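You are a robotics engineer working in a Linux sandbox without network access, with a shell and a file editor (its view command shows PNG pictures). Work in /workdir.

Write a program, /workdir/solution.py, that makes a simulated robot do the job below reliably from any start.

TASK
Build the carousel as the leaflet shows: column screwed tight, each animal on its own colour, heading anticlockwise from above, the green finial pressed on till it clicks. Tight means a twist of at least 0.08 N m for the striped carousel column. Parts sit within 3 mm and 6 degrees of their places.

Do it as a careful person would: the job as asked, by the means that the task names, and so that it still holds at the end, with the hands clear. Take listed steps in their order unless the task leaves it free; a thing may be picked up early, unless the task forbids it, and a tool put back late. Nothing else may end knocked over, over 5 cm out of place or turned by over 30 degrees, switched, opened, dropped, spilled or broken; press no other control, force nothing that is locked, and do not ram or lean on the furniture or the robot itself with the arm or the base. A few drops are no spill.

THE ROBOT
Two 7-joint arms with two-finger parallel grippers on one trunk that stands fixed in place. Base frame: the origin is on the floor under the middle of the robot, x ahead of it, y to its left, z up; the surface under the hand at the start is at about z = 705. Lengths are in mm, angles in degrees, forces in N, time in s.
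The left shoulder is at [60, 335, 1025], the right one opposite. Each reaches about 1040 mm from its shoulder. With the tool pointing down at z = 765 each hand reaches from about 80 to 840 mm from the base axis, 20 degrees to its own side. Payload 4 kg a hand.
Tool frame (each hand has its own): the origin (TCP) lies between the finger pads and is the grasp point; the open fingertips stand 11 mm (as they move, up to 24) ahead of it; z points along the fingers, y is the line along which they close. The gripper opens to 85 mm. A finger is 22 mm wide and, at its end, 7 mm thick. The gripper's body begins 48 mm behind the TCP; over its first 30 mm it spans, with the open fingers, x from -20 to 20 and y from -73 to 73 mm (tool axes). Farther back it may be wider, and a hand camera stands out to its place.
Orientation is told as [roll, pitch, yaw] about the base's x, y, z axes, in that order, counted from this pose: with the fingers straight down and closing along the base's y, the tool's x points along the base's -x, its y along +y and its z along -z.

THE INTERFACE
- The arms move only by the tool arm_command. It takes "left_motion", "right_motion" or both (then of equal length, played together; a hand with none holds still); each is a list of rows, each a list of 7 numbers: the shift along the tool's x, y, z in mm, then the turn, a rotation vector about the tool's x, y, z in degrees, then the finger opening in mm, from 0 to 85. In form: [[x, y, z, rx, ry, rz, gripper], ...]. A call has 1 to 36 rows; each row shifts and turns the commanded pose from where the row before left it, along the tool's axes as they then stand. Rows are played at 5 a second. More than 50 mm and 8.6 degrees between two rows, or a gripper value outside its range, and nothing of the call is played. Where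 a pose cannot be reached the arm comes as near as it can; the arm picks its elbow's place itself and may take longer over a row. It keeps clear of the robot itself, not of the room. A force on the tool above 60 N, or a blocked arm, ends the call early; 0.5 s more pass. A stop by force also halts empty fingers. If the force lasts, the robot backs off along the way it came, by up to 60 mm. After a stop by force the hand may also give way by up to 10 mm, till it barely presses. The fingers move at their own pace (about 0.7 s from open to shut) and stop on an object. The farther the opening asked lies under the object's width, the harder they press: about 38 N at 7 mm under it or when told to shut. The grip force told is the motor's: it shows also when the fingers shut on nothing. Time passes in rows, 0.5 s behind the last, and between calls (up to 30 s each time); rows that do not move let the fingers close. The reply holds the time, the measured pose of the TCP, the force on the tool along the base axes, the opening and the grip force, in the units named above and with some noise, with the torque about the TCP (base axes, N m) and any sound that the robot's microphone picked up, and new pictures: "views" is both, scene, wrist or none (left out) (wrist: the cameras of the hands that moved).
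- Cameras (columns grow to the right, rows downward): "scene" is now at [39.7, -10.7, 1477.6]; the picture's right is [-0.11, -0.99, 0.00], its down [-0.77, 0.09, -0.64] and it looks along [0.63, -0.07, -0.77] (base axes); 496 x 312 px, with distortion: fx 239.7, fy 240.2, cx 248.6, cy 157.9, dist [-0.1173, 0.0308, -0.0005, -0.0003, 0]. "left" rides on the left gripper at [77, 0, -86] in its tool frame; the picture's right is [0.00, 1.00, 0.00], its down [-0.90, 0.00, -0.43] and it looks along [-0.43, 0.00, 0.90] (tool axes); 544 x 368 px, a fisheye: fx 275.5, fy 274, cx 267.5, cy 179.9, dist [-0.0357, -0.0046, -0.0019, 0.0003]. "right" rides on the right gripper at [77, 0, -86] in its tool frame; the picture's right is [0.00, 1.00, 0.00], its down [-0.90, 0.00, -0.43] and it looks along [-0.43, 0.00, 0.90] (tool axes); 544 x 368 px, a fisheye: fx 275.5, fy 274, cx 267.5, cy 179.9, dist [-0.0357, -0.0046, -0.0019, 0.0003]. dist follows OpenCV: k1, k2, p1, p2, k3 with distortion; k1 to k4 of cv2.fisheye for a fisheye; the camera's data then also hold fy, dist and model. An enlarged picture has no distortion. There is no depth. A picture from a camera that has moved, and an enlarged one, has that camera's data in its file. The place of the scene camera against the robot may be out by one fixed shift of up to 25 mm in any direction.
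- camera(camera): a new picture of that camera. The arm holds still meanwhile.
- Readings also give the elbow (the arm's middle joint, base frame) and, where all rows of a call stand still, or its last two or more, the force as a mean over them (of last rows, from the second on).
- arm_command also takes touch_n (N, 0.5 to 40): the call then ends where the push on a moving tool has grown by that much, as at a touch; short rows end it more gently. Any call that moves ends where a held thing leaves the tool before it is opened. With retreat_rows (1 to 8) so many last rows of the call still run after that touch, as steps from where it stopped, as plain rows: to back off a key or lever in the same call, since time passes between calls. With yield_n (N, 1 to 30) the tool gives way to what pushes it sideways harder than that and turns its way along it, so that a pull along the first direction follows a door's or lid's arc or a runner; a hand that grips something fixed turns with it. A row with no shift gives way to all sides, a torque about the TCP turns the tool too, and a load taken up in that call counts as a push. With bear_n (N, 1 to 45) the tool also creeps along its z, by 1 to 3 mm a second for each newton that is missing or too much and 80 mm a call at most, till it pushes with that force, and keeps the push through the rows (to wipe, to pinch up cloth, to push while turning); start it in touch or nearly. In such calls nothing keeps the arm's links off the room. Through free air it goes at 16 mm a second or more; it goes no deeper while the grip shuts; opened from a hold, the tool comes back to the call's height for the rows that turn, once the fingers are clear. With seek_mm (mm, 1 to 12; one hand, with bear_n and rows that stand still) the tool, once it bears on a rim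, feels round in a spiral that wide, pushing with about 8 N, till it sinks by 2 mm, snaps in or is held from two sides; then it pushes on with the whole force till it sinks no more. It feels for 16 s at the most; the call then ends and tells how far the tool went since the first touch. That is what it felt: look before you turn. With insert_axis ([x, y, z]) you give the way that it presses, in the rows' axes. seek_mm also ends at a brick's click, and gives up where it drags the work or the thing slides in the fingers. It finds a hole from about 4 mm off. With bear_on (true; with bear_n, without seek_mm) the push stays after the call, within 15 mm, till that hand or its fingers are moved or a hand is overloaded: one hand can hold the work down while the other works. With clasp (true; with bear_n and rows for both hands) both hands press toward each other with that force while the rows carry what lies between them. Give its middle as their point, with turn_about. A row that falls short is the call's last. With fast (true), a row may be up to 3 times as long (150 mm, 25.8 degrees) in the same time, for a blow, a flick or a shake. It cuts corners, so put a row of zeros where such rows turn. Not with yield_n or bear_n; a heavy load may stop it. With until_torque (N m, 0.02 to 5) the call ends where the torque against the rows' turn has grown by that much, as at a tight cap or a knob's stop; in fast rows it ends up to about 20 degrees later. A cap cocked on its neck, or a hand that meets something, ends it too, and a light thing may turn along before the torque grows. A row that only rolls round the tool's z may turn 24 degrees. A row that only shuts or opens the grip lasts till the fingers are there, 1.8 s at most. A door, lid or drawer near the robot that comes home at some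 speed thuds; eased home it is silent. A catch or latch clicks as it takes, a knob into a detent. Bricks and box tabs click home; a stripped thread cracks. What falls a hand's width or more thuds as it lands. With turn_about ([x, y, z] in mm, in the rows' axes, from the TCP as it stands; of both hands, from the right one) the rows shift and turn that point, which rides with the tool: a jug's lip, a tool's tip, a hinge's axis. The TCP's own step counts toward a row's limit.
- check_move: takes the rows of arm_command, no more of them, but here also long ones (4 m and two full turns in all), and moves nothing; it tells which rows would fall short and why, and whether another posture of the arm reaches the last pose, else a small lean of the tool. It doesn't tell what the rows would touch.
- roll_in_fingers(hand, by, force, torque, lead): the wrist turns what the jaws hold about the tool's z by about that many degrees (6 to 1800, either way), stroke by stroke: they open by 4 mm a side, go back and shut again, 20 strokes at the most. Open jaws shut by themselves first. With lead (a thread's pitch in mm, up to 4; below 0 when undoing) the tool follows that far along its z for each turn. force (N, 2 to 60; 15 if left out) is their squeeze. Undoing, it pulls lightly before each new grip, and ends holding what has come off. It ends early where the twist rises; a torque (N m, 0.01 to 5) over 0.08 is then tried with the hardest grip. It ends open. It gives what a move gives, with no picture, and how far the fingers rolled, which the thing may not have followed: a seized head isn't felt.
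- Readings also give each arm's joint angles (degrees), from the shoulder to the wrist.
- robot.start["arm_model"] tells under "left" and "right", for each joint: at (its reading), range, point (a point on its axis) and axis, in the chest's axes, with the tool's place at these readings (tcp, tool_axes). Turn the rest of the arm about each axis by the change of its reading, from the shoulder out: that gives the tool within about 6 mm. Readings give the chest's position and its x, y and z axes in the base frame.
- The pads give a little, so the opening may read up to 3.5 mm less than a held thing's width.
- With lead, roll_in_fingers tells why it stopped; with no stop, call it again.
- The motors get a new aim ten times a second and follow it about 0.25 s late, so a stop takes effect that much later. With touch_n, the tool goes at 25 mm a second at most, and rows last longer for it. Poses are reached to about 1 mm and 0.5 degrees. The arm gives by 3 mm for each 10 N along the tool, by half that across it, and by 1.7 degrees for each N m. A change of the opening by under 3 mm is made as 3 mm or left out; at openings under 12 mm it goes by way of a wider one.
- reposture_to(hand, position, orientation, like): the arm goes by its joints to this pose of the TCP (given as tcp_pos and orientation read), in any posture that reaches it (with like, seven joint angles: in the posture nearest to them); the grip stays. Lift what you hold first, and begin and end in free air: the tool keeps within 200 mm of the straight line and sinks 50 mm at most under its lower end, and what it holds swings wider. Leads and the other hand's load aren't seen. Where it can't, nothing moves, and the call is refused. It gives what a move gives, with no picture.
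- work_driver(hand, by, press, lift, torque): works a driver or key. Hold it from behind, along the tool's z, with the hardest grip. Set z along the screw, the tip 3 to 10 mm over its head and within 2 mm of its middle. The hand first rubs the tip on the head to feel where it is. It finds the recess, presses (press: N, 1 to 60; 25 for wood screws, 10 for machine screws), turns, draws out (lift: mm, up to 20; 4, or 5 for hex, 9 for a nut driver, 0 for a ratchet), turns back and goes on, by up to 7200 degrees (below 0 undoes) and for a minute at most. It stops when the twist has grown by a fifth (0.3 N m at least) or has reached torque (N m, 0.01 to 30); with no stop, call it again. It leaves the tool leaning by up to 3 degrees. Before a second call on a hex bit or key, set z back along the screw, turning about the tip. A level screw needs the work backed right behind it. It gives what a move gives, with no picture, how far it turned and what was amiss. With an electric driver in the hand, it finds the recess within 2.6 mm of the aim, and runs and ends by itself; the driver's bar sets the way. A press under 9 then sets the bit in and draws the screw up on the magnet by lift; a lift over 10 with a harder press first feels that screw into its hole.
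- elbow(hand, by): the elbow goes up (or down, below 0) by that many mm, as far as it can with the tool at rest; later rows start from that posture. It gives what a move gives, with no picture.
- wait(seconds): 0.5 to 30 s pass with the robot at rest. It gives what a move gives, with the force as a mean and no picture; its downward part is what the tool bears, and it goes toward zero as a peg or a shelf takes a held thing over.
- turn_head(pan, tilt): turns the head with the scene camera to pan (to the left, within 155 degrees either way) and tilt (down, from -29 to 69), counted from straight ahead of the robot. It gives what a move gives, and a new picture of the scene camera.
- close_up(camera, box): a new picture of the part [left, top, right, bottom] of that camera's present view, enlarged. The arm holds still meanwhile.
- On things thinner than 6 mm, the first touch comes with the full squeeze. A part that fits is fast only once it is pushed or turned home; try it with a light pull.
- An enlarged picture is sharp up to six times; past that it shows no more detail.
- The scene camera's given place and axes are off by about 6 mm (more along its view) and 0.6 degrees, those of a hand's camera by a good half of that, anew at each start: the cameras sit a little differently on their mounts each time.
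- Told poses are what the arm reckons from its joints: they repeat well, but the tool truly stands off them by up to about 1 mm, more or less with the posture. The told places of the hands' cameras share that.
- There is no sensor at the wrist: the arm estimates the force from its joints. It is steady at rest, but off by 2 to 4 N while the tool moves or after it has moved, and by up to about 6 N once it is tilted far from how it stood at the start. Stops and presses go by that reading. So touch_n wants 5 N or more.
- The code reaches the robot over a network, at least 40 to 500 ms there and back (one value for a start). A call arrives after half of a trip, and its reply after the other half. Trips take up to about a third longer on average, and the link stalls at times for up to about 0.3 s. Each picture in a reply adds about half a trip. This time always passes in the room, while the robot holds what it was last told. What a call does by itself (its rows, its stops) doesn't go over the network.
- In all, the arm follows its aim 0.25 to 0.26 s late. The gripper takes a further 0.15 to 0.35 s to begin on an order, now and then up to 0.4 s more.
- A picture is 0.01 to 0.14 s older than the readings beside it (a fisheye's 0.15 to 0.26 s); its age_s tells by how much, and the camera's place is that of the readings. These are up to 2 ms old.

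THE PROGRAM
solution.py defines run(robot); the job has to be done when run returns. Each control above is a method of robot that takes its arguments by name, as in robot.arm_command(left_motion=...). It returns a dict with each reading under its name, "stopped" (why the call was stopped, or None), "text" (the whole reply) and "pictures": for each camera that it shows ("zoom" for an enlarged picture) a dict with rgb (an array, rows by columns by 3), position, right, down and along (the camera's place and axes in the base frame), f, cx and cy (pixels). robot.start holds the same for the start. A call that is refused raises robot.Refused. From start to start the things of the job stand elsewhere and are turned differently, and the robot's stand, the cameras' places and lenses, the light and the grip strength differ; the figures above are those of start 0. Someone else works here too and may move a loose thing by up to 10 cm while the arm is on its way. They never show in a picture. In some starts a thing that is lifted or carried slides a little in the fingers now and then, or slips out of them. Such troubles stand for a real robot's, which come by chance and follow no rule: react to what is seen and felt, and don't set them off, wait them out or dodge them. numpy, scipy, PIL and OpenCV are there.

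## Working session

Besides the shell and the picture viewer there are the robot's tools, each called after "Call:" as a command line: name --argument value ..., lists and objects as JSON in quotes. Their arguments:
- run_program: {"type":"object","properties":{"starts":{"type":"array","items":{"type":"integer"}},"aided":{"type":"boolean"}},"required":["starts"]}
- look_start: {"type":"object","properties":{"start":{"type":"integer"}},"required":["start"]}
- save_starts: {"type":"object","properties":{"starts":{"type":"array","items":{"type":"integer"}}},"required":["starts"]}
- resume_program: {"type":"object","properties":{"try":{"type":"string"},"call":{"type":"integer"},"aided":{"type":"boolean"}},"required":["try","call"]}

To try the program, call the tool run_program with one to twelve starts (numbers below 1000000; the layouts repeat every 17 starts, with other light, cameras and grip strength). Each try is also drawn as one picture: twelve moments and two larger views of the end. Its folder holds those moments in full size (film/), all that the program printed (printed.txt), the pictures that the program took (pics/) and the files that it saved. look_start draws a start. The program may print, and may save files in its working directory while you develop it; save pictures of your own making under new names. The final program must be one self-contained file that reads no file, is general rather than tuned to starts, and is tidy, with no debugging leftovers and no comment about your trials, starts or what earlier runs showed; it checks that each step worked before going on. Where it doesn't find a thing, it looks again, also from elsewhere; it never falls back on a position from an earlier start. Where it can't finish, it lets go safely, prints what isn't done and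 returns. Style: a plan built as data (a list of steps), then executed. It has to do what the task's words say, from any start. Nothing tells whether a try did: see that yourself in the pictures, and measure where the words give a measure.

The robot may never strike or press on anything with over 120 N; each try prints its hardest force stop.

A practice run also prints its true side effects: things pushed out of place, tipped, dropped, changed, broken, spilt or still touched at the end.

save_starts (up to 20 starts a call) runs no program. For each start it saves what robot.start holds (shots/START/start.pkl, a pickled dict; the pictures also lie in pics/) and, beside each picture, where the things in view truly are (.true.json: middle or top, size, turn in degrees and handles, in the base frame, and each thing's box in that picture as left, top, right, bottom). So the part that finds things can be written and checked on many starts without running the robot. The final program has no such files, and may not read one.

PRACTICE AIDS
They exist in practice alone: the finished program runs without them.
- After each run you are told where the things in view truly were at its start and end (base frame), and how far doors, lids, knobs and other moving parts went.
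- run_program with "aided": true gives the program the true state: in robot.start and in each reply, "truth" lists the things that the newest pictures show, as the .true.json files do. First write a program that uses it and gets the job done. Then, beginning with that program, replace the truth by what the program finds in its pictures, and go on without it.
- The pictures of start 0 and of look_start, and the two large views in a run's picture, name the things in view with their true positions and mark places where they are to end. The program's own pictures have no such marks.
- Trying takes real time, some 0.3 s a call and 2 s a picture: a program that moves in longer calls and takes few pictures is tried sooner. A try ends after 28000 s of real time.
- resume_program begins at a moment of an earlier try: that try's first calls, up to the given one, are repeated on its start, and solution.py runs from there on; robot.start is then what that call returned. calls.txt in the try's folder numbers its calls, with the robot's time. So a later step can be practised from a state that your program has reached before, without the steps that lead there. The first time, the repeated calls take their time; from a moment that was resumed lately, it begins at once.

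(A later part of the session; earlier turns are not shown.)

Call:
run_program --starts '[8,4]' --aided true

```text
start 8: the program ran to its end; ended at 110 s after 60 calls; force stops 0; side effects: none; picture: runs/015_start8/film.png
truly, at the start (base frame, mm): carousel foot middle [610.0, 27.0, 741.0], turned 51.0 degrees; wooden spacer ring middle [693.0, 236.0, 717.0], turned -94.0 degrees; carousel platform middle [654.0, 389.0, 725.0], turned -74.0 degrees; carousel pole middle [560.0, -145.0, 761.0], turned -90.0 degrees; carousel pole middle [610.0, -145.0, 761.0], turned -90.0 degrees; carousel pole middle [660.0, -145.0, 761.0], turned -90.0 degrees; carousel pole middle [710.0, -145.0, 761.0], turned -90.0 degrees; carousel dog middle [539.0, 432.0, 732.0], turned -86.0 degrees; carousel duck middle [535.0, -355.0, 731.0], turned 41.0 degrees; carousel fish middle [533.0, 318.0, 729.0], turned -106.0 degrees; carousel rabbit middle [547.0, -445.0, 715.0], turned 148.0 degrees; carousel canopy middle [685.0, -294.0, 730.0], turned -103.0 degrees; striped carousel column middle [613.0, 242.0, 765.0], turned -94.0 degrees; carousel finial middle [538.0, 239.0, 724.0], turned -94.0 degrees; wooden play tray middle [620.0, 341.0, 712.0], turned -94.0 degrees; wooden play tray middle [635.0, -250.0, 718.0], turned -90.0 degrees
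truly, at the end (base frame, mm): carousel foot middle [610.0, 27.0, 741.0], turned 51.0 degrees; wooden spacer ring middle [693.0, 236.0, 717.0], turned -94.0 degrees; carousel platform middle [654.0, 389.0, 725.0], turned -74.0 degrees; carousel pole middle [560.0, -145.0, 761.0], turned -90.0 degrees; carousel pole middle [610.0, -145.0, 761.0], turned -90.0 degrees; carousel pole middle [660.0, -145.0, 761.0], turned -90.0 degrees; carousel pole middle [710.0, -145.0, 761.0], turned -90.0 degrees; carousel dog middle [539.0, 432.0, 732.0], turned -86.0 degrees; carousel duck middle [535.0, -355.0, 731.0], turned 41.0 degrees; carousel fish middle [533.0, 318.0, 729.0], turned -106.0 degrees; carousel rabbit middle [547.0, -445.0, 715.0], turned 148.0 degrees; carousel canopy middle [685.0, -294.0, 730.0], turned -103.0 degrees; striped carousel column middle [613.0, 242.0, 765.0], turned -94.0 degrees; carousel finial middle [538.0, 239.0, 724.0], turned -94.0 degrees; wooden play tray middle [620.0, 341.0, 712.0], turned -94.0 degrees; leaflet middle [917.0, 240.0, 838.0], turned -96.0 degrees

start 4: the program ran to its end; ended at 88 s after 42 calls; force stops 0; side effects: none; picture: runs/015_start4/film.png
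truly, at the start (base frame, mm): carousel foot middle [731.0, -154.0, 741.0], turned -91.0 degrees; wooden spacer ring middle [806.0, 37.0, 717.0], turned -95.0 degrees; carousel platform middle [770.0, 191.0, 725.0], turned -75.0 degrees; carousel pole middle [662.0, -337.0, 761.0], turned -88.0 degrees; carousel pole middle [712.0, -336.0, 761.0], turned -88.0 degrees; carousel pole middle [762.0, -334.0, 761.0], turned -88.0 degrees; carousel pole middle [812.0, -333.0, 761.0], turned -88.0 degrees; carousel dog middle [656.0, 236.0, 732.0], turned -87.0 degrees; carousel duck middle [651.0, -426.0, 731.0], turned 87.0 degrees; carousel fish middle [648.0, 123.0, 729.0], turned -107.0 degrees; carousel rabbit middle [656.0, -528.0, 733.0], turned -78.0 degrees; carousel canopy middle [771.0, -484.0, 730.0], turned -78.0 degrees; striped carousel column middle [726.0, 45.0, 765.0], turned -95.0 degrees; carousel finial middle [651.0, 44.0, 724.0], turned -95.0 degrees; wooden play tray middle [740.0, -440.0, 718.0], turned -88.0 degrees; wooden play tray middle [736.0, 144.0, 712.0], turned -95.0 degrees
truly, at the end (base frame, mm): carousel foot middle [731.0, -154.0, 741.0], turned -91.0 degrees; wooden spacer ring middle [806.0, 37.0, 717.0], turned -95.0 degrees; carousel platform middle [770.0, 191.0, 725.0], turned -75.0 degrees; carousel pole middle [662.0, -337.0, 761.0], turned -88.0 degrees; carousel pole middle [712.0, -336.0, 761.0], turned -88.0 degrees; carousel pole middle [762.0, -334.0, 761.0], turned -88.0 degrees; carousel pole middle [812.0, -333.0, 761.0], turned -88.0 degrees; carousel dog middle [656.0, 236.0, 732.0], turned -87.0 degrees; carousel duck middle [651.0, -426.0, 731.0], turned 87.0 degrees; carousel fish middle [648.0, 123.0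, 729.0], turned -107.0 degrees; carousel rabbit middle [656.0, -528.0, 733.0], turned -78.0 degrees; carousel canopy middle [771.0, -484.0, 730.0], turned -78.0 degrees; striped carousel column middle [726.0, 45.0, 765.0], turned -95.0 degrees; carousel finial middle [651.0, 44.0, 724.0], turned -95.0 degrees; wooden play tray middle [740.0, -440.0, 718.0], turned -88.0 degrees
```

```bash
cd /workdir; for f in runs/015*/log.txt; do echo $f; grep -v '^   #' $f | cut -c1-200 | head -70; done
```

```text
runs/015_start4/log.txt
=== STEP 0 the left tray surveyed call 0 t 0 cpu 1
 FIT tray  [1] (736.5,147.5,704.6) y-5.3 t(0.0,0.1) 0.65 122  T d(0.5,3.5,-0.4) y-95 t0
 SPOTS platform 2 (772,194) 0.59
 FIT platform spotted [3] (770.2,194.5,711.0) y-30.3 t(0.2,0.3) 0.9 563  T d(0.3,3.4,-0.0) y-75 t0
 CAL left [0.65 2.08 0.4 ] [ 0.32  0.2  -0.99] (770.1,191.7,711.8) y-29.3 t(-0.1,-0.0) [(0.99, 604), (0.94, 579), (0.95, 582), (0.94, 583)] T d(0.1,0.8,0.8) y-75 t0
 FIT tray  [8] (739.6,147.8,704.7) y-4.3 t(0.0,0.0) 0.55 104  T d(3.6,3.8,-0.3) y-95 t0
 SPOTS foot 9 (736,-142) 0.10
 SPOTS ring 9 (811,41) 0.58
 FIT ring spotted [10] (810.9,41.7,711.0) y4.4 t(-0.3,-0.2) 0.91 192  T d(4.9,4.7,0.0) y-95 t0
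 SPOTS column 9 (730,47) 0.32 (730,47) 0.32 (688,249) 0.17 (821,167) 0.07
 FIT column spotted [11] (731.0,47.9,710.9) y0.3 t(0.1,-0.0) 0.82 237  T d(5.0,2.8,0.4) y-95 t0
 SPOTS dog 9 (658,240) 0.53
 FIT dog spotted [12] (657.3,239.1,711.2) y-86.5 t(-0.2,-0.1) 0.94 163  T d(1.3,2.2,0.2) y-87 t0
 SPOTS duck 9
 SPOTS fish 9 (652,122) 0.38
 FIT fish spotted [13] (651.5,124.1,711.2) y-106.4 t(-0.0,-0.1) 0.72 136  T d(3.4,1.1,0.1) y-107 t0
 SPOTS rabbit 9
 SPOTS canopy 9
 SPOTS finial 9 (655,44) 0.52
 FIT finial spotted [14] (655.5,45.6,711.0) y-1.3 t(0.3,0.0) 0.93 165  T d(4.5,1.5,0.6) y-95 t0
 SPOTS foot 15 (742,-142) 0.14
 FIT foot spotted [16] (739.9,-151.7,704.9) y1.5 t(0.2,-0.1) 0.74 160  T d(8.9,2.1,-0.1) y-91 t0
 SPOTS duck 15
 SPOTS rabbit 15
 SPOTS canopy 15
=== STEP 1 the right tray surveyed call 23 t 39 cpu 8
 FIT tray  [17] (741.9,-441.3,704.7) y1.7 t(0.1,0.0) 0.58 111  T d(1.9,-1.3,-6.3) y-88 t0
 SPOTS canopy 18 (772,-485) 0.42
 FIT canopy spotted [19] (773.0,-486.1,711.3) y-33.3 t(-0.2,-0.2) 0.92 348  T d(1.9,-2.0,0.3) y-78 t0
 CAL right [-1.93  2.13  2.54] [ 0.21 -0.02 -0.58] (771.1,-484.0,709.9) y-32.7 t(0.0,0.1) [(0.96, 372), (0.96, 370), (0.93, 358), (0.93, 352)] T d(0.1,0.0,-1.1) y-78 t0
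 FIT tray  [24] (742.7,-437.2,704.7) y2.3 t(0.0,0.0) 0.52 99  T d(2.7,2.8,-6.3) y-88 t0
 SPOTS duck 25 (655,-426) 0.51
 FIT duck spotted [26] (653.5,-426.3,711.0) y87.3 t(-0.1,-0.2) 0.93 153  T d(2.5,0.9,-0.5) y87 t0
 SPOTS rabbit 25 (661,-527) 0.52
 FIT rabbit spotted [27] (659.4,-526.0,711.0) y-77.8 t(-0.1,0.0) 0.96 180  T d(3.5,1.9,0.4) y-78 t0
=== STEP 2 all parts found call 42 t 85 cpu 12
=== STEP 3 the ring on the axle call 42 t 85 cpu 12
runs/015_start8/log.txt
=== STEP 0 the left tray surveyed call 0 t 0 cpu 1
 FIT tray  [1] (619.9,339.0,704.7) y-4.7 t(0.0,0.0) 0.81 143  T d(-0.1,-2.0,-0.3) y-94 t0
 SPOTS platform 2 (652,390) 0.54
 FIT platform spotted [3] (651.8,387.1,717.5) y-29.6 t(-0.0,0.4) 0.97 593  T d(-2.1,-1.9,6.5) y-74 t0
 CAL left [-2.3  -2.02  6.39] [ 0.23  0.04 -0.26] (654.2,389.5,711.1) y-29.4 t(0.1,-0.1) [(0.97, 593), (0.94, 579), (0.95, 583), (0.96, 591), (0.96, 590)] T d(0.2,0.4,0.1) y-74 t0
 FIT tray  [9] (620.4,342.6,704.6) y-4.3 t(-0.0,-0.0) 0.71 126  T d(0.4,1.6,-0.4) y-94 t0
 SPOTS foot 10
 SPOTS ring 10 (691,236) 0.49
 FIT ring spotted [11] (692.7,236.0,710.8) y0.0 t(-0.1,-0.0) 0.97 182  T d(-0.3,0.0,-0.2) y-94 t0
 SPOTS column 10 (613,242) 0.49 (539,410) 0.22 (559,311) 0.17 (543,436) 0.06
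 FIT column spotted [12] (612.9,242.2,711.0) y0.0 t(0.0,-0.0) 1.0 31  T d(-0.0,0.1,0.5) y-94 t0
 FIT column spotted [13] (490.0,450.3,731.0) y6.9 t(-12.0,100.3) 0.32 61  T d(-69.9,214.6,-44.5) y-94 t0
 SPOTS dog 10 (538,432) 0.43
 FIT dog spotted [14] (539.5,433.4,711.2) y-86.4 t(0.2,0.0) 0.91 170  T d(0.6,0.4,0.2) y-86 t0
 SPOTS duck 10
 SPOTS fish 10 (532,317) 0.50
 FIT fish spotted [15] (533.5,318.3,711.2) y-106.4 t(-0.1,0.2) 0.73 127  T d(0.6,0.4,0.1) y-106 t0
 SPOTS rabbit 10
 SPOTS canopy 10
 SPOTS finial 10 (538,239) 0.59
 FIT finial spotted [16] (537.5,240.0,711.0) y0.0 t(0.0,0.0) 1.0 136  T d(-0.5,0.9,0.6) y-94 t0
 SPOTS foot 17 (610,26) 0.43
 FIT foot spotted [18] (609.1,27.6,704.8) y-0.5 t(0.2,0.0) 0.86 189  T d(-0.9,0.5,-0.2) y51 t0
 SPOTS column 17 (858,75) 0.11 (397,203) 0.04 (403,187) 0.03 (538,-73) 0.03
 FIT column spotted [19] (853.4,69.6,712.3) y135.9 t(-58.3,-60.5) 0.14 42  T d(201.4,-134.8,-47.1) y-94 t0
 SPOTS duck 17
 SPOTS rabbit 17
 SPOTS canopy 17
=== STEP 1 the right tray surveyed call 27 t 42 cpu 9
 FIT tray  [20] (636.5,-248.9,704.7) y0.5 t(-0.0,0.0) 0.44 78  T d(1.5,1.1,-6.3) y-90 t0
 FIT tray  [21] (639.3,-248.2,704.7) y0.4 t(-0.1,-0.0) 0.55 105  T d(4.3,1.8,-6.3) y-90 t0
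 SPOTS canopy 22 (685,-291) 0.51
 FIT canopy spotted [23] (686.2,-292.3,711.5) y33.0 t(-0.0,-0.2) 0.94 357  T d(1.2,1.7,0.5) y-103 t0
 CAL right [0.83 0.88 1.37] [-0.1  -0.31  0.16] (684.7,-292.7,711.0) y32.8 t(0.2,0.0) [(0.98, 373), (0.96, 365), (0.95, 363), (0.92, 353), (0.93, 352)] T d(-0.3,1.2,0.0) y-103 t0
 FIT tray  [29] (634.4,-247.7,704.6) y0.1 t(-0.0,0.0) 0.52 91  T d(-0.6,2.3,-6.4) y-90 t0
 SPOTS column 30 (684,-287) 0.14 (684,-289) 0.13 (729,-251) 0.07 (724,-247) 0.06
 SPOTS duck 30 (536,-354) 0.54
 FIT duck spotted [31] (534.2,-354.1,711.1) y41.4 t(0.0,-0.0) 0.97 165  T d(0.0,1.7,-0.4) y41 t0
 SPOTS rabbit 30 (763,-298) 0.23
 FIT rabbit spotted [32] (766.9,-298.7,705.0) y166.4 t(-0.2,0.1) 0.35 51  T d(219.8,146.4,12.4) y148 t90
 SPOTS column 33 (848,-480) 0.12 (679,-260) 0.12 (691,-323) 0.11 (871,120) 0.09
 FIT column spotted [34] (847.9,-484.4,718.1) y-179.6 t(0.6,-90.1) 0.14 43  T d(180.4,-726.8,-47.0) y-94 t0
 SPOTS rabbit 33 (559,-425) 0.48
 FIT rabbit spotted [35] (559.1,-424.3,715.0) y148.6 t(76.9,-46.9) 0.95 191  T d(0.4,1.6,-0.0) y148 t90
=== STEP 2 all parts found call 53 t 91 cpu 17
 SPOTS column 36 (684,-289) 0.13 (729,-251) 0.07 (724,-247) 0.06
 SPOTS column 37 (848,-480) 0.11 (691,-323) 0.11 (679,-260) 0.11 (871,120) 0.09
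 FIT column spotted [38] (845.8,-479.2,729.3) y-171.9 t(11.1,-101.9) 0.16 51  T d(179.9,-726.9,-47.6) y-94 t0
 SPOTS column 39 (613,243) 0.49 (399,187) 0.07
 FIT column spotted [40] (617.6,237.5,711.9) y0.1 t(-5.0,-4.3) 1.0 40  T d(0.6,0.3,1.0) y-94 t0
=== STEP 3 the ring on the axle call 60 t 109 cpu 21
```

```bash
cd /workdir/dev; wc -l *.py; cat a_geometry.py b_shapes.py
```

```text
    98 a_geometry.py
   216 b_shapes.py
    50 base0.py
    59 base1.py
    72 base2.py
    11 build.py
   188 c_vision.py
    44 cal0.py
    22 cal1.py
    20 cal2.py
    50 d_hand.py
    81 d_parts.py
    73 debug.py
   140 e_arm.py
     2 ed.py
   234 f_world.py
   532 g_job.py
    26 geo.py
     7 mkx.py
    19 mont.py
    14 plan_lying.py
    33 plan_test.py
     8 prof0.py
    42 t1.py
    52 t10.py
     9 t2.py
    22 t3.py
    19 t4.py
    21 t5.py
    16 t6.py
    21 t7.py
    15 t8.py
    23 t9.py
    14 truth.py
     9 vt.py
    47 x0.py
    64 x1.py
    18 x2.py
    49 x3.py
     2 x3s.py
    60 x4.py
  2502 total
"""Builds the toy carousel as its leaflet shows.

Every part is found by fitting a model of its edges to the hand cameras' pictures, taken with a grasp
chosen for reach and clearance, measured again in the fingers and then put on under a force guard.
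Lengths are in mm, angles in degrees, forces in N.  Poses are 4 x 4 matrices in the base frame.
"""
from collections import namedtuple
from functools import lru_cache
from itertools import product

import cv2
import numpy as np
from scipy.spatial.transform import Rotation

# ------------------------------------------------------------------------------------------ geometry

X, Y, Z = np.eye(3)
DOWN = np.diag([-1.0, 1.0, -1.0])  # the tool's axes with the fingers straight down
inv, norm = np.linalg.inv, np.linalg.norm


def rot(vector):
    return Rotation.from_rotvec(np.array(vector, float), degrees=True).as_matrix()


def rotvec(matrix):
    return Rotation.from_matrix(matrix).as_rotvec(degrees=True)


def frame(position=(0, 0, 0), axes=np.eye(3)):
    pose = np.eye(4)
    pose[:3, :3], pose[:3, 3] = axes, position
    return pose


def apply(pose, points):
    return np.asarray(points, float) @ pose[:3, :3].T + pose[:3, 3]


def shifted(pose, shift):
    return frame(shift) @ pose


def turned(pose, vector, pivot):
    return frame(pivot, rot(vector)) @ frame(-np.asarray(pivot, float)) @ pose


def unit(vectors):
    return vectors / (norm(vectors, axis=-1, keepdims=True) + 1e-12)


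def wrap(angle, period=360):
    return (angle + period / 2) % period - period / 2


def bearing(vector):
    return np.degrees(np.arctan2(vector[..., 1], vector[..., 0]))


def radial(angle):
    angle = np.radians(angle)
    return np.stack([np.cos(angle), np.sin(angle), 0 * angle], -1)


def swing(start, end):
    """The rotation vector of the shortest turn that takes one direction to another."""
    axis = np.cross(start, end)
    return unit(axis) * np.degrees(np.arctan2(norm(axis), start @ end))


def tilt(pose):
    return norm(swing(Z, pose[:3, 2]))


def heading(pose):
    """The turn about the vertical that is left of a pose once it is set upright."""
    return bearing(rot(swing(pose[:3, 2], Z)) @ pose[:3, 0])


def upright(position, yaw=0.0):
    return frame(position, rot(yaw * Z))


def angle_between(first, second):
    return np.degrees(np.arccos(np.clip((unit(first) * unit(second)).sum(-1), -1, 1)))


def apart(first, second):
    """The distance and the angle between two poses."""
    cosine = ((first[:3, :3] * second[:3, :3]).sum() - 1) / 2
    return norm(first[:3, 3] - second[:3, 3]), np.degrees(np.arccos(np.clip(cosine, -1, 1)))


def attitude(yaw, pitch=0.0):
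    """The tool's axes at a yaw; a pitch leans the tool away from its camera's side."""
    return rot(yaw * Z) @ rot(pitch * Y) @ DOWN


# -------------------------------------------------------------------------------------------- shapes

# Colours as log(red / green), log(blue / green), which shade and brightness hardly change.
PAINTS = {'red': (1.05, -0.25), 'pink': (0.5, 0.08), 'orange': (0.57, -0.88), 'yellow': (0.24, -1.15),
          'green': (-0.55, -0.65), 'teal': (-0.8, -0.1), 'blue': (-0.5, 0.38), 'white': (0.03, -0.07),
          'wood': (0.19, -0.4)}
CHANNELS = list(PAINTS) + ['light', 'tray']


def stroke(corners, spacing, closed=True):
    """Points along a line through corners, with their tangents."""
    corners = np.asarray(corners, float)
    points, tangents = [], []
    for a, b in zip(corners, np.roll(corners, -1, 0) if closed else corners[1:]):
        count = max(1, round(norm(b - a) / spacing))
        points.append(a + np.outer((np.arange(count) + 0.5) / count, b - a))
        tangents.append(np.tile(unit(b - a), (count, 1)))
    return np.vstack(points), np.vstack(tangents)


def arc(centre, radius, start=0, end=360, spacing=1.5):
    count = max(8, round(abs(np.radians(end - start)) * radius / spacing))
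    return np.asarray(centre, float) + radius * radial(np.linspace(start, end, count + 1))


class Shape:
    """A solid, turned about z or (given a width) cut out of a board, and the edges seen on it.

    The section is listed anticlockwise as (radius or x, z).  An edge sample holds its place, its tangent,
    the way to its coloured side, and the normals of the faces that meet there.
    """
    GRID, MARGIN = 0.25, 30

    def __init__(self, section, paint, width=None):
        self.section, self.paint, self.width = np.array(section, float), paint, width
        whole = self.section if width else np.vstack([self.section, self.section[::-1] * [-1, 1]])
        self.corner = whole.min(0) - self.MARGIN
        size = np.ceil((np.ptp(whole, axis=0) + 2 * self.MARGIN) / self.GRID).astype(int)
        solid = np.zeros(size[::-1], np.uint8)
        cv2.fillPoly(solid, [np.round((whole - self.corner) / self.GRID).astype(np.int32)], 1)
        outer, inner = (cv2.distanceTransform(mask, cv2.DIST_L2, 5) for mask in (1 - solid, solid))
        self.field = (outer - inner) * self.GRID
        line = np.vstack([self.section, stroke(self.section, 4)[0]])
        if width:
            self.skin = np.vstack([np.insert(line, 1, y, 1) for y in np.linspace(-width / 2, width / 2, 5)])
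        else:
            self.skin = np.vstack([arc(z * Z, r, spacing=max(3, r / 6)) for r, z in line if r > 0])
        self.centre = (self.skin.min(0) + self.skin.max(0)) / 2
        self.radius = norm(self.skin - self.centre, axis=1).max()
        self.edges, self.channels, self.drawn = np.zeros((0, 5, 3)), np.zeros(0, int), np.zeros(0, bool)

    def distance(self, points):
        """The signed distance from the solid, up to about MARGIN."""
        across = points[..., 0] if self.width else np.hypot(points[..., 0], points[..., 1])
        i, j = (np.clip(np.round((v - self.corner[k]) / self.GRID), 0, self.field.shape[1 - k] - 1).astype(int)
                for k, v in enumerate((across, points[..., 2])))
        return np.maximum(self.field[j, i], abs(points[..., 1]) - self.width / 2) if self.width else self.field[j, i]

    def crossed(self, points, eye):
        """Whether the solid lies in front of each point as seen from an eye, and whether behind it."""
        sight = unit(eye - points)
        nearest = np.einsum('ij,ij->i', self.centre - points, sight)
        near = norm(points + nearest[:, None] * sight - self.centre, axis=1) < self.radius
        steps = nearest[near] + np.arange(-self.radius, self.radius, 2.0)[:, None]
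        inside = self.distance(points[near] + steps[..., None] * sight[near]) < -0.5
        result = np.zeros((2, len(points)), bool)
        result[:, near] = (inside & (steps > 1)).any(0), (inside & (steps < -1)).any(0)
        return result

    def hides(self, points, eye):
        return self.crossed(points, eye)[0]

    def add(self, channel, points, tangents, first, second=None):
        """With two normals an edge counts where it is on the outline; with one it is drawn on that face."""
        inward = np.cross(first, tangents) if second is None else -(first + second)
        edges = np.stack(np.broadcast_arrays(points, tangents, unit(inward), first,
                                             first if second is None else second), -2).reshape(-1, 5, 3)
        self.edges = np.vstack([self.edges, edges])
        self.channels = np.append(self.channels, np.full(len(edges), CHANNELS.index(channel)))
        self.drawn = np.append(self.drawn, np.full(len(edges), second is None))

    def draw(self, channel, corners, normal=Z, spacing=1.5):
        """A line on a face, with the channel high on its left."""
        self.add(channel, *stroke(corners, spacing, closed=False), normal)
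        return self

    def outline(self, channel=None, heights=(-1, 999), spacing=1.2):
        channel = channel or self.paint
        corners = np.insert(self.section, 1, 0, 1)
        sides = unit(np.roll(corners, -1, 0) - corners)
        normals = np.cross(Y, sides)
        for k, (corner, normal, before) in enumerate(zip(corners, normals, np.roll(normals, 1, 0))):
            points, tangents = stroke([corner, corners[(k + 1) % len(corners)]], spacing, closed=False)
            keep = (points[:, 2] >= heights[0]) & (points[:, 2] <= heights[1])
            convex = before @ sides[k] < -1e-3 and heights[0] <= corner[2] <= heights[1]
            if self.width:
                for side in (-Y, Y):
                    self.add(channel, points + side * self.width / 2, tangents, side, normal)
                if convex:
                    ends = [corner - Y * self.width / 2, corner + Y * self.width / 2]
                    self.add(channel, *stroke(ends, spacing, closed=False), before, normal)
                continue
            for angle in np.arange(0, 360, 4) if abs(normal[0]) > 1e-3 and points[0, 0] > 0 else []:
                turn, back, on = (rot((angle + d) * Z) for d in (0, -2, 2))
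                self.add(channel, points[keep] @ turn.T, tangents[keep] @ turn.T, back @ normal, on @ normal)
            if convex and corner[0] > 0:
                out = arc([0, 0, 0], corner[0], spacing=spacing)[:-1] / corner[0]
                self.add(channel, corner[0] * out + corner[2] * Z, np.cross(Z, out),
                         before[0] * out + before[2] * Z, normal[0] * out + normal[2] * Z)
        return self


def board(length, width, height, paint='wood'):
    return Shape([(-length / 2, 0), (length / 2, 0), (length / 2, height), (-length / 2, height)], paint, width)


class Rim(Shape):
    """The wall round a tray."""

    def __init__(self):
        super().__init__(board(260, 300, 14).section, 'tray', 300)
        self.outline(spacing=6)
        self.skin = np.vstack([stroke([(x, y, 14), (-x, y, 14), (-x, -y, 14), (x, -y, 14)], 4)[0]
                               for x, y in ((130, 150), (122, 142))])

    def distance(self, points):
        return np.maximum(super().distance(points), (np.array([122, 142]) - abs(points[..., :2])).min(-1))


def animal(section, paint):
    shape = Shape(section, paint, width=20).outline()
    back = shape.skin[(abs(shape.skin[:, 0]) < 7) & (shape.skin[:, 1] == 0) & (shape.skin[:, 2] > 20)]
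    back = back[np.argsort(back[:, 0])]
    bore = arc([0, 0, 0], 4.4, 360, 0, spacing=1.5)
    bore[:, 2] = np.interp(bore[:, 0], back[:, 0], back[:, 2])
    return shape.draw('light', bore)


def foot():
    return Shape([(0, 0), (61, 0), (66, 3.3), (66, 14.5), (20, 20), (7, 20), (7, 61), (4, 61), (4, 72), (0, 72)],
                 'teal').outline(heights=(0, 19), spacing=2)


def ring():
    shape = Shape([(7.4, 0), (19, 0), (20, 1), (20, 11), (19, 12), (7.4, 12)], 'orange').outline(spacing=0.8)
    return shape.draw('light', arc(12 * Z, 7.4, 360, 0, 1.5))


def platform():
    shape = Shape([(0, 0), (75, 0), (75, 14), (16, 14), (16, 28), (0, 28)], 'white').outline(heights=(0, 14), spacing=3)
    patch = np.vstack([arc([53, 0, 14], 19, 160, 420), [[61, 17.2, 14], [42.7, 32, 14], [36.5, 9.4, 14]]])
    for angle, paint in zip(range(0, 360, 90), PATCHES):
        turn = rot(angle * Z).T
        shape.draw(paint, patch @ turn).draw(paint, arc([53, 0, 14], 5.7, 360, 0) @ turn)
    return shape


def column():
    shape = Shape([(0, 0), (13, 0), (13, 62), (12, 63), (4.5, 63), (4.5, 101), (3, 101), (3, 109), (0, 109)], 'red')
    shape.outline('white', (59, 63), spacing=1.5)
    out = radial(np.arange(0, 360, 5))
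    for low in 5.8 + 15 * np.arange(4):
        shape.outline(heights=(low + 1.5, low + 4.5), spacing=0.7)
        for height, way in ((low, 1), (low + 6, -1)):
            shape.add('red', 13 * out + height * Z, way * np.cross(Z, out), out)
    return shape


def canopy():
    shape = Shape([(0, 0), (74, 0), (74, 8), (42, 8), (13, 26), (13, 38), (0, 38)], 'red')
    angles = np.arange(0, 360, 1.5)
    rim, along = stroke((72.4 + 2.2 * abs(np.sin(np.radians(8 * angles))))[:, None] * radial(angles), 3)
    for face, height in ((-Z, 0), (Z, 8)):
        shape.add('red', rim + height * Z, along, face, np.cross(along, Z))
    for angle in range(0, 360, 45):
        white = [13.3 * radial(angle + 33.75) + 26 * Z, *arc(8.6 * Z, 42, angle + 33.75, angle + 11.25),
                 13.3 * radial(angle + 11.25) + 26 * Z]
        shape.draw('red', white, unit(18 * radial(angle + 22.5) + 29 * Z))
    for angle in range(0, 360, 90):
        shape.draw('light', arc(53 * radial(angle) + 8 * Z, 4.9, 360, 0, 0.8))
    return shape


def pole():
    return Shape([(0, 0), (2.6, 0), (4, 1.5), (4, 98.5), (2.6, 100), (0, 100)], 'yellow').outline(spacing=0.8)


def finial():
    return Shape([(0, 0), (8.8, 0), (8.8, 9.3), (11.6, 16), (11.5, 18.7), (8, 25), (1, 27.2), (0, 27.2)],
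                 'green').outline(spacing=0.6)


PATCHES = ['red', 'yellow', 'blue', 'pink']  # anticlockwise round the platform

# The animals' side views as x, z pairs, the nose toward +x and the bore along x = 0.
PROFILES = {
    'dog': [(-19.9, 0), (-10.2, 0), (-10.2, 9.2), (-2.2, 8.9), (2.8, 9.2), (9, 10.1), (9, 0), (17.8, 0), (17.8, 21.8),
            (21.1, 23), (22.8, 24.2), (29.7, 24.9), (29.7, 30.8), (25.9, 31.9), (24.5, 34.9), (22, 36.9), (18.6, 37.8),
            (14.9, 37.9), (11, 42), (10.3, 36.6), (8.5, 32.4), (8.5, 25.7), (1.1, 26.6), (-4.7, 26.8), (-12.2, 25.7),
            (-18.9, 23), (-25.1, 32.3), (-27.9, 30.8), (-22.1, 16.1), (-19.9, 14.3)],
    'duck': [(-14.7, 0), (13.2, 0), (16.4, 6.3), (19, 9.3), (19.9, 12.7), (19, 16.2), (19.8, 23.5), (22.8, 27),
             (29.9, 28.8), (29.9, 30.5), (21.9, 33.2), (20.3, 36.2), (17.8, 38.2), (14, 39), (10.3, 37.8), (7.8, 34.9),
             (7, 30.8), (8, 26.6), (9.6, 23), (4, 24.1), (-1.8, 24.5), (-9.3, 23.9), (-16.1, 22), (-27.6, 27.8),
             (-23.3, 14.5), (-23.7, 12.7), (-22.9, 9.3), (-19.7, 5.9), (-17.2, 4.5)],
    'fish': [(-14.8, 0), (16.9, 0), (13.7, 7.8), (18.5, 9.2), (23.5, 11.7), (26.8, 15.2), (27.8, 19.2), (26.8, 22.6),
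             (23.5, 26.2), (20.2, 28.2), (16.2, 29.4), (11, 35.8), (10.3, 30.5), (4.8, 30.8), (-1.9, 30.5),
             (-8.2, 28.9), (-13.2, 26.4), (-17.2, 22.7), (-27.9, 31.8), (-27.9, 6.9), (-17.2, 15.3), (-13.3, 11.8),
             (-9.2, 9.6)],
    'rabbit': [(-16.9, 0), (20.7, 0), (18.8, 5.8), (17, 6.4), (17.8, 11.4), (18.2, 15.6), (21.5, 16.1), (24.8, 17.6),
               (27.3, 20.6), (28.2, 24.1), (27.3, 27.7), (24.8, 30.6), (21.5, 31.9), (17.8, 32.1), (17.7, 38.1),
               (16.3, 42.3), (14, 44.7), (11.9, 43.1), (10.7, 38.9), (10.5, 33.9), (11.3, 28.9), (9.4, 24.1),
               (3.2, 25.9), (-3.5, 26.6), (-10.2, 25.8), (-16, 23.1), (-20.2, 19.4), (-21.8, 15.8), (-24.8, 15.4),
               (-27, 13.5), (-28, 10.6), (-27, 7.7), (-24.8, 6), (-22.2, 5.8), (-19.3, 7.1), (-16.9, 4.9)],
}
```

```bash
cd /workdir/dev; cat c_vision.py
```

```text
# -------------------------------------------------------------------------------------------- vision

Fit = namedtuple('Fit', 'pose share count')  # share: the part of the edges in view that was found


def remap(image, pixels):
    return cv2.remap(image, pixels.astype(np.float32), None, cv2.INTER_LINEAR, borderMode=cv2.BORDER_REPLICATE)


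def grid(reach, step, first=X, second=Y):
    steps = np.arange(-(reach // step), reach // step + 1) * step
    return np.array([a * first + b * second for a, b in product(steps, steps)])


class View:
    """What a camera at a pose can see.  An enlarged picture may be aimed off the camera's axis."""

    def __init__(self, picture, camera, aim=np.eye(3)):
        self.picture, self.camera, self.aim = picture, camera, aim
        self.focal = np.array([picture['f'], picture.get('fy', picture['f'])])
        self.middle = np.array([picture['cx'], picture['cy']])
        self.size = np.array(picture['rgb'].shape[1::-1])
        self.blockers = []  # (shape or hand, pose)

    def project(self, points, camera=None):
        local = apply(inv((self.camera if camera is None else camera) @ frame(axes=self.aim)), points)
        off = np.hypot(local[..., 0], local[..., 1]) + 1e-9
        if self.picture.get('model') == 'fisheye':
            angle = np.minimum(np.arctan2(off, local[..., 2]), 1.5)
            spread = angle * np.polyval([*self.picture['dist'][::-1], 1], angle ** 2)
        else:
            spread = off / np.maximum(local[..., 2], 1e-3)
        return self.middle + self.focal * local[..., :2] * (spread / off)[..., None]

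    def scale(self, points):
        """Pixels per mm."""
        return self.focal[0] / norm(points - self.camera[:3, 3], axis=-1)

    def sees(self, points):
        pixels = self.project(points) - self.size / 2
        seen = (abs(pixels) < self.size / 2 - 5).all(1)
        if self.picture.get('model') == 'fisheye':
            seen &= norm(pixels, axis=1) < 0.48 * self.size[0]
        for body, pose in self.blockers:
            seen[seen] = ~body.hides(apply(inv(pose), points[seen]), apply(inv(pose), self.camera[:3, 3]))
        return seen

    def facing(self, shape, pose, most):
        """The indices of the edge samples that are on the outline or on a face turned to the camera."""
        sight = unit(apply(inv(pose), self.camera[:3, 3]) - shape.edges[:, 0])
        first, second, along = (np.einsum('ij,ij->i', sight, shape.edges[:, k]) for k in (3, 4, 1))
        index = np.flatnonzero(np.where(shape.drawn, first > 0.15, first * second < 0) & (abs(along) < 0.97))
        return index[::1 + len(index) // most]

    def edges(self, shape, pose, most=700):
        """The indices of the edge samples in plain view, their pixels and their inward normals."""
        index = self.facing(shape, pose, most)
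        front, behind = shape.crossed(shape.edges[index, 0], apply(inv(pose), self.camera[:3, 3]))
        index = index[~front & (shape.drawn[index] | ~behind)]
        index = index[self.sees(apply(pose, shape.edges[index, 0]))]
        points, tangents, inward = (shape.edges[index, k] for k in range(3))
        pixels, ahead, inside = (self.project(apply(pose, points + 0.1 * step)) for step in (0, tangents, inward))
        normals = unit(ahead - pixels) @ [[0, 1], [-1, 0]]
        return index, pixels, normals * np.sign(np.einsum('ij,ij->i', normals, inside - pixels))[:, None]


class Shot(View):
    """A picture that was taken."""

    def __init__(self, picture, camera, aim=np.eye(3)):
        super().__init__(picture, camera, aim)
        self.rgb = cv2.GaussianBlur(picture['rgb'].astype(np.float32), (0, 0), 0.7)
        self.logs = np.log(cv2.GaussianBlur(self.rgb, (0, 0), 0.8) + 6)
        self.maps = {}

    def channel(self, name):
        """For a paint: 1 where the picture has it, falling to 0 at each of the other paints."""
        if name not in self.maps:
            colour = self.logs[..., ::2] - self.logs[..., 1:2]
            if name == 'light':
                values = self.logs.max(2)
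            elif name == 'tray':  # the trays are a little pinker than the table
                values = np.clip(4 * colour.sum(2), -2.5, 0.5)
            else:
                own = np.array(PAINTS[name])
                values = np.clip(np.min([(colour - other) @ (own - other) / norm(own - other) ** 2
                                         for key, other in PAINTS.items() if key != name], 0), 0, 1.2)
            self.maps[name] = values.astype(np.float32)
        return self.maps[name]

    def sample(self, channels, pixels):
        """Values at pixels (one row for each edge sample), each row in its own channel."""
        values = np.zeros(pixels.shape[:2], np.float32)
        for index in np.unique(channels):
            rows = channels == index
            values[rows] = remap(self.channel(CHANNELS[index]), pixels[rows])
        return values

    def seek(self, channels, pixels, normals, reach):
        """How far along its normal the picture's edge lies from each sample (pixels); nan where there is none."""
        steps = np.arange(-np.ceil(reach.max()) - 5, np.ceil(reach.max()) + 5.1, 0.5)
        lines = pixels[:, None] + steps[:, None] * normals[:, None]
        values = self.sample(channels, lines)
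        rise = np.pad(values[:, 10:] - values[:, :-10], ((0, 0), (5, 5))) * (abs(steps) <= reach[:, None])
        best = np.clip(np.argmax(rise * (1 - 0.3 * abs(steps) / reach[:, None]), 1), 7, len(steps) - 8)
        rows = np.arange(len(best))
        colours = remap(self.rgb, lines[rows[:, None], best[:, None] + np.arange(-7, 8)])
        change = colours[:, -3:].mean(1) - colours[:, :3].mean(1)
        slope = np.maximum(np.einsum('ijk,ik->ij', np.diff(colours, axis=1), change), 0) ** 2 + 1e-9
        found = steps[best] + slope @ (np.arange(14) - 6.5) * 0.5 / slope.sum(1)
        return np.where(rise[rows, best] > 0.2, found, np.nan)

    def spots(self, paint, low, high, size, count):
        """The places on a level oblong where a blotch of this paint, of about this size, shows best."""
        points = np.stack(np.meshgrid(*(np.arange(low[k], high[k], 3.0) for k in (0, 1)), low[2]), -1)[:, :, 0]
        painted = np.clip(2 * remap(self.channel(paint), self.project(points)) - 0.6, 0, 1)
        inner, outer = (cv2.GaussianBlur(painted, (0, 0), k * size / 3) for k in (0.35, 0.8))
        response = inner - outer
        peaks = (response == cv2.dilate(response, np.ones((int(size / 6) * 2 + 1,) * 2))) & (response > 0.02)
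        found = points[peaks][np.argsort(-response[peaks])]
        sight = found - self.camera[:3, 3]
        return found[self.sees(found + sight * (TABLE_Z + 8 - low[2]) / sight[:, 2:])][:count]


def search(shape, shot, poses, shifts, blur=2.5):
    """Each of poses moved by the shift that suits the picture best, with its score; the best come first."""
    ranked = []
    for pose in poses:
        index, _, normals = shot.edges(shape, pose, most=160)
        if len(index) < 12:
            continue
        points = apply(pose, shape.edges[index, 0])
        pixels, side = shot.project(points[:, None] + shifts), (blur * shot.scale(points)[:, None] * normals)[:, None]
        inner, outer = (shot.sample(shape.channels[index], pixels + way * side) for way in (1, -1))
        scores = np.clip(inner - outer, -0.7, 0.7).sum(0) / (len(index) + 10)
        ranked.append((scores.max(), shifted(pose, shifts[scores.argmax()])))
    return sorted(ranked, key=lambda entry: -entry[0])


def fit(shape, shots, guess, spread, reach=3.0, about=None, mount=None):
    """Refines a pose by the edges in the shots.

    spread: how far the guess may be out, along and about the axes of the frame about (the base's axes
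    at the shape's centre if none is given).  Given a mount, the camera's place on the hand is refined
    too: mount is changed in place, and the shots' cameras with it.
    """
    about = frame(apply(guess, shape.centre)) if about is None else about
    spread = np.array([*spread, *([] if mount is None else [8, 8, 8, 1, 1, 1]), 0.15], float)
    change, cameras = np.zeros(len(spread)), [shot.camera for shot in shots]

    def state(change):
        shift = np.eye(4) if mount is None else frame(change[6:9], rot(change[9:12]))
        return about @ frame(change[:3], rot(change[3:6])) @ inv(about) @ guess, shift

    for width in [reach, *np.geomspace(reach, 0.8, 5)]:
        pose, shift = state(change)
        trials = [state(change + 0.01 * step) for step in np.eye(len(change))]
        rows, total = [np.zeros((0, len(change) + 3))], 0
        for shot, camera in zip(shots, cameras):
            shot.camera = camera @ shift
            index, pixels, normals = shot.edges(shape, pose)
            total += len(index)
            if len(index):
                points = shape.edges[index, 0]
                scale = shot.scale(apply(pose, points))
                miss = shot.seek(shape.channels[index], pixels, normals, np.maximum(width * scale, 2.5)) / scale
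                moved = np.array([shot.project(apply(p, points), camera @ s) for p, s in trials])
                slope = np.einsum('kij,ij->ik', moved - pixels, normals) / 0.01 / scale[:, None]
                slope[:, -1] = 1  # the last unknown is how much thinner the picture draws all things
                trust = np.full(len(index), min(1, 60 / len(index)))  # neighbouring samples err together
                rows.append(np.column_stack([slope, miss - change[-1], np.maximum(0.5, 1 / scale), trust]))
        rows = np.vstack(rows)
        rows = rows[np.isfinite(rows[:, -3])]
        slope, (miss, slack, trust), step = rows[:, :-3], rows[:, -3:].T, np.zeros(len(change))
        for _ in range(4):
            weight = trust * 4 / slack ** 2 / (1 + ((miss - slope @ step) / np.maximum(0.4 * width, slack)) ** 2) ** 2
            step = np.linalg.solve(slope.T * weight @ slope + np.diag(spread ** -2.0),
                                   slope.T * weight @ miss - change / spread ** 2)
        change += step
    pose, shift = state(change)
    for shot, camera in zip(shots, cameras):
        shot.camera = camera @ shift
    if mount is not None:
        mount[:] = mount @ shift
    count = int((abs(miss - slope @ step) < slack).sum())
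    return Fit(pose, count / max(total, 1), count)
```

```bash
cd /workdir/dev; cat d_hand.py d_parts.py
```

```text
# ---------------------------------------------------------------------------------------------- hand

def fingertip(opening):
    """How far the fingertips stand ahead of the TCP: they swing forward as they close."""
    return 11 + 0.95 * (np.sqrt(57.1 ** 2 - (opening / 2 - 4.9) ** 2) - 43)


def bar(start, end, *half):
    """A box from one point to another: its pose and its half sizes."""
    start, end = np.array(start, float), np.array(end, float)
    along = unit(end - start)
    across = X if along[0] == 0 else np.cross(Y, along)
    return frame((start + end) / 2, np.stack([across, np.cross(along, across), along], 1)), [*half, norm(end - start) / 2]


@lru_cache(None)
class Hand:
    """The gripper with its camera and wrist at one opening, as boxes in the tool's frame."""

    def __init__(self, opening):
        half, tip = opening / 2, fingertip(opening)
        links = [((half + 3.5, tip), (half + 3.5, tip - 38), 11, 3.5),
                 ((half + 10.5, tip - 6), (half + 10.5, tip - 42), 7.5, 4),
                 ((half + 1, tip - 47), (half + 29, tip - 48), 14, 7),
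                 ((half + 23, tip - 47), (59 + opening / 9, -74 - opening / 6), 14, 7),
                 ((half + 7.7, tip - 47), (12.7, -80), 19, 6.5)]
        boxes = [bar((0, side * a[0], a[1]), (0, side * b[0], b[1]), *size) for a, b, *size in links for side in (1, -1)]
        boxes += [bar((0, 0, -49), (0, 0, -70), 14, 30), bar((0, 0, -70), (0, 0, -100), 14, 46),
                  bar((0, 0, -98), (0, 0, -350), 40, 40), bar((-43, 0, -82), (-43, 0, -122), 13, 15),
                  bar((75, 0, -82), (86, 0, -107), 14, 14), bar((36, 0, -118), (70, 0, -102), 7, 7),
                  bar((60, 0, -130), (60, 0, -172), 22, 52)]
        self.frames = np.array([inv(pose) for pose, _ in boxes])
        self.sizes = np.array([size for _, size in boxes])[:, None]
        self.corners = np.vstack([apply(pose, np.array(list(product((-1, 1), repeat=3))) * size) for pose, size in boxes])

    def local(self, points):
        return points @ self.frames[:, :3, :3].transpose(0, 2, 1) + self.frames[:, None, :3, 3]

    def distance(self, points):
        over = abs(self.local(points)) - self.sizes
        return (norm(np.maximum(over, 0), axis=2) + np.minimum(over.max(2), 0)).min(0)

    def hides(self, points, eye, margin=1.2):
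        """Which points the fingers and the palm hide from an eye."""
        start = self.local(eye[None])[:12]
        way = self.local(points)[:12] - start + 1e-9
        ends = np.stack([(side * (self.sizes[:12] + margin) - start) / way for side in (1, -1)])
        return (np.maximum(ends.min(0).max(2), 0) < np.minimum(ends.max(0).min(2), 1)).any(0)


# --------------------------------------------------------------------------------------------- parts

TABLE_Z = 705
RIM, TRAY_FLOOR, RACK = Rim(), board(260, 300, 6), board(200, 30, 20)

# The pads close along closing on a line of the part: centre, and half its length along line either way.
Pinch = namedtuple('Pinch', 'centre closing line half width')
# pose: the tool in the part's frame with the fingertips at the pinch's centre; bites: how much farther
# they may go, deepest first, each with the length of line that then lies on the pads.
Grasp = namedtuple('Grasp', 'pose width bites')


def round_pinches(low, high, width):
    return [Pinch((low + high) / 2 * Z, radial(angle), Z, (high - low) / 2, width) for angle in range(0, 180, 15)]


def animal_pinches(tail, nose, head):
    """From nose to tail, which leaves the bore free, and by the cheeks."""
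    tail, nose, head = (np.insert(np.array(point, float), 1, 0) for point in (tail, nose, head))
    return [Pinch((tail + nose) / 2, unit(nose - tail), Y, 10, norm(nose - tail)), Pinch(head, Y, Z, 6, 20)]


def grasps_of(pinch):
    for lean, side in product((0, 5, 10, 15, 20, 25, 30, 37, 45, 53, 60), (1, -1)):
        for way in {lean, -lean}:
            ahead = rot(way * pinch.closing) @ unit(pinch.closing[2] * pinch.closing - Z)
            axes = np.stack([np.cross(side * pinch.closing, ahead), side * pinch.closing, ahead], 1)
            raised = (lean > 40) * 4.5 * np.sign(axes[2, 0]) * X  # keeps the pads' lower corners off the ground
            line = np.outer(np.arange(0.25 - pinch.half, pinch.half, 0.5), pinch.line @ axes) - raised
            bites = [(bite, ((abs(line[:, 0]) < 11) & (line[:, 2] < bite)).sum() / 2) for bite in np.arange(13, -9, -1.5)]
            yield Grasp(frame(pinch.centre + axes @ raised - fingertip(pinch.width) * ahead, axes), pinch.width,
                        [(bite, length) for bite, length in bites if length >= 5])


class Part:
    """A kind of part.

    seat: its place in the frame of the carousel (under the foot's middle, x toward the red patch);
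    entry: how far above its seat it comes free; proud: how far above it rests till it is driven home;
    period: the turn after which it looks the same (0 if round); turns: the ways round it may sit;
    lying: turns that lay it on its side; aslant: how far off its axis it has to be seen from;
    blotches: paint, height and size of what shows of it from afar, if that is not all of it.
    """

    def __init__(self, shape, pinches, seat, entry, proud=0, period=0, turns=range(0, 360, 15), lying=(), aslant=0,
                 blotches=None):
        self.shape, self.seat, self.entry, self.proud = shape, seat, entry, proud
        self.period, self.turns, self.aslant = period, turns, aslant
        self.blotches = blotches or [(shape.paint, min(shape.centre[2], 14), 2 * shape.radius)]
        self.grasps = [grasp for pinch in pinches for grasp in grasps_of(pinch)
                       if angle_between(apply(grasp.pose, [77, 0, -86]) - shape.centre, Z) >= aslant]
        self.yaws = wrap(np.arange(0, period or 1, 6 if shape.radius > 60 else 15), period or 1)
        self.rests = [self.rest(yaw * Z) for yaw in self.yaws]
        self.rests += [self.rest(yaw * Z, turn) for turn in lying for yaw in range(0, 360, 8 if aslant else 15)]

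    def rest(self, yaw, turn=(0, 0, 0)):
        """The part's pose with its centre over the origin, as it rests on the plane z = 0."""
        pose = frame(axes=rot(yaw) @ rot(turn))
        return shifted(pose, [*-apply(pose, self.shape.centre)[:2], -apply(pose, self.shape.skin)[:, 2].min()])


POLES = [f'{paint} pole' for paint in PATCHES]
ANIMALS = {'dog': [(-27.9, 30.8), (29.7, 30.8), (17, 30)], 'duck': [(-27.6, 28), (29.9, 29), (14, 31)],
           'fish': [(-27.9, 19.2), (27.8, 19.2), (16, 20)], 'rabbit': [(-27.8, 9), (27.9, 26.5), (19, 25)]}
PARTS = {
    'foot': Part(foot(), round_pinches(42, 60, 14), upright(0 * Z), 0),
    'ring': Part(ring(), round_pinches(1, 11, 40), upright(20 * Z), 52),
    'platform': Part(platform(), round_pinches(15, 28, 32), upright(32 * Z), 40, period=360),
    'column': Part(column(), round_pinches(47, 62, 26), upright(61 * Z), 11, proud=6.3, lying=[90 * Y], aslant=22,
                   blotches=[('white', 63, 26), ('red', 25, 30)]),
    **{name: Part(pole(), round_pinches(74, 98, 8), upright(53 * radial(90 * k) + 35 * Z), 11, lying=[90 * Y], aslant=22,
                  blotches=[('yellow', 50, 30), ('yellow', 4, 40)])
       for k, name in enumerate(POLES)},
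    **{name: Part(animal(PROFILES[name], PATCHES[k]), animal_pinches(*ANIMALS[name]),
                  upright(53 * radial(90 * k) + 46 * Z, 90 * k + 90), 89, period=360, turns=[0], lying=[90 * X, -90 * X])
       for k, name in enumerate(ANIMALS)},
    'canopy': Part(canopy(), round_pinches(27, 38, 26), upright(123.5 * Z), 46.5, period=90, turns=range(0, 360, 90)),
    'finial': Part(finial(), round_pinches(11, 23, 23), upright(161.5 * Z), 8.5, proud=4, lying=[81 * Y]),
}
```

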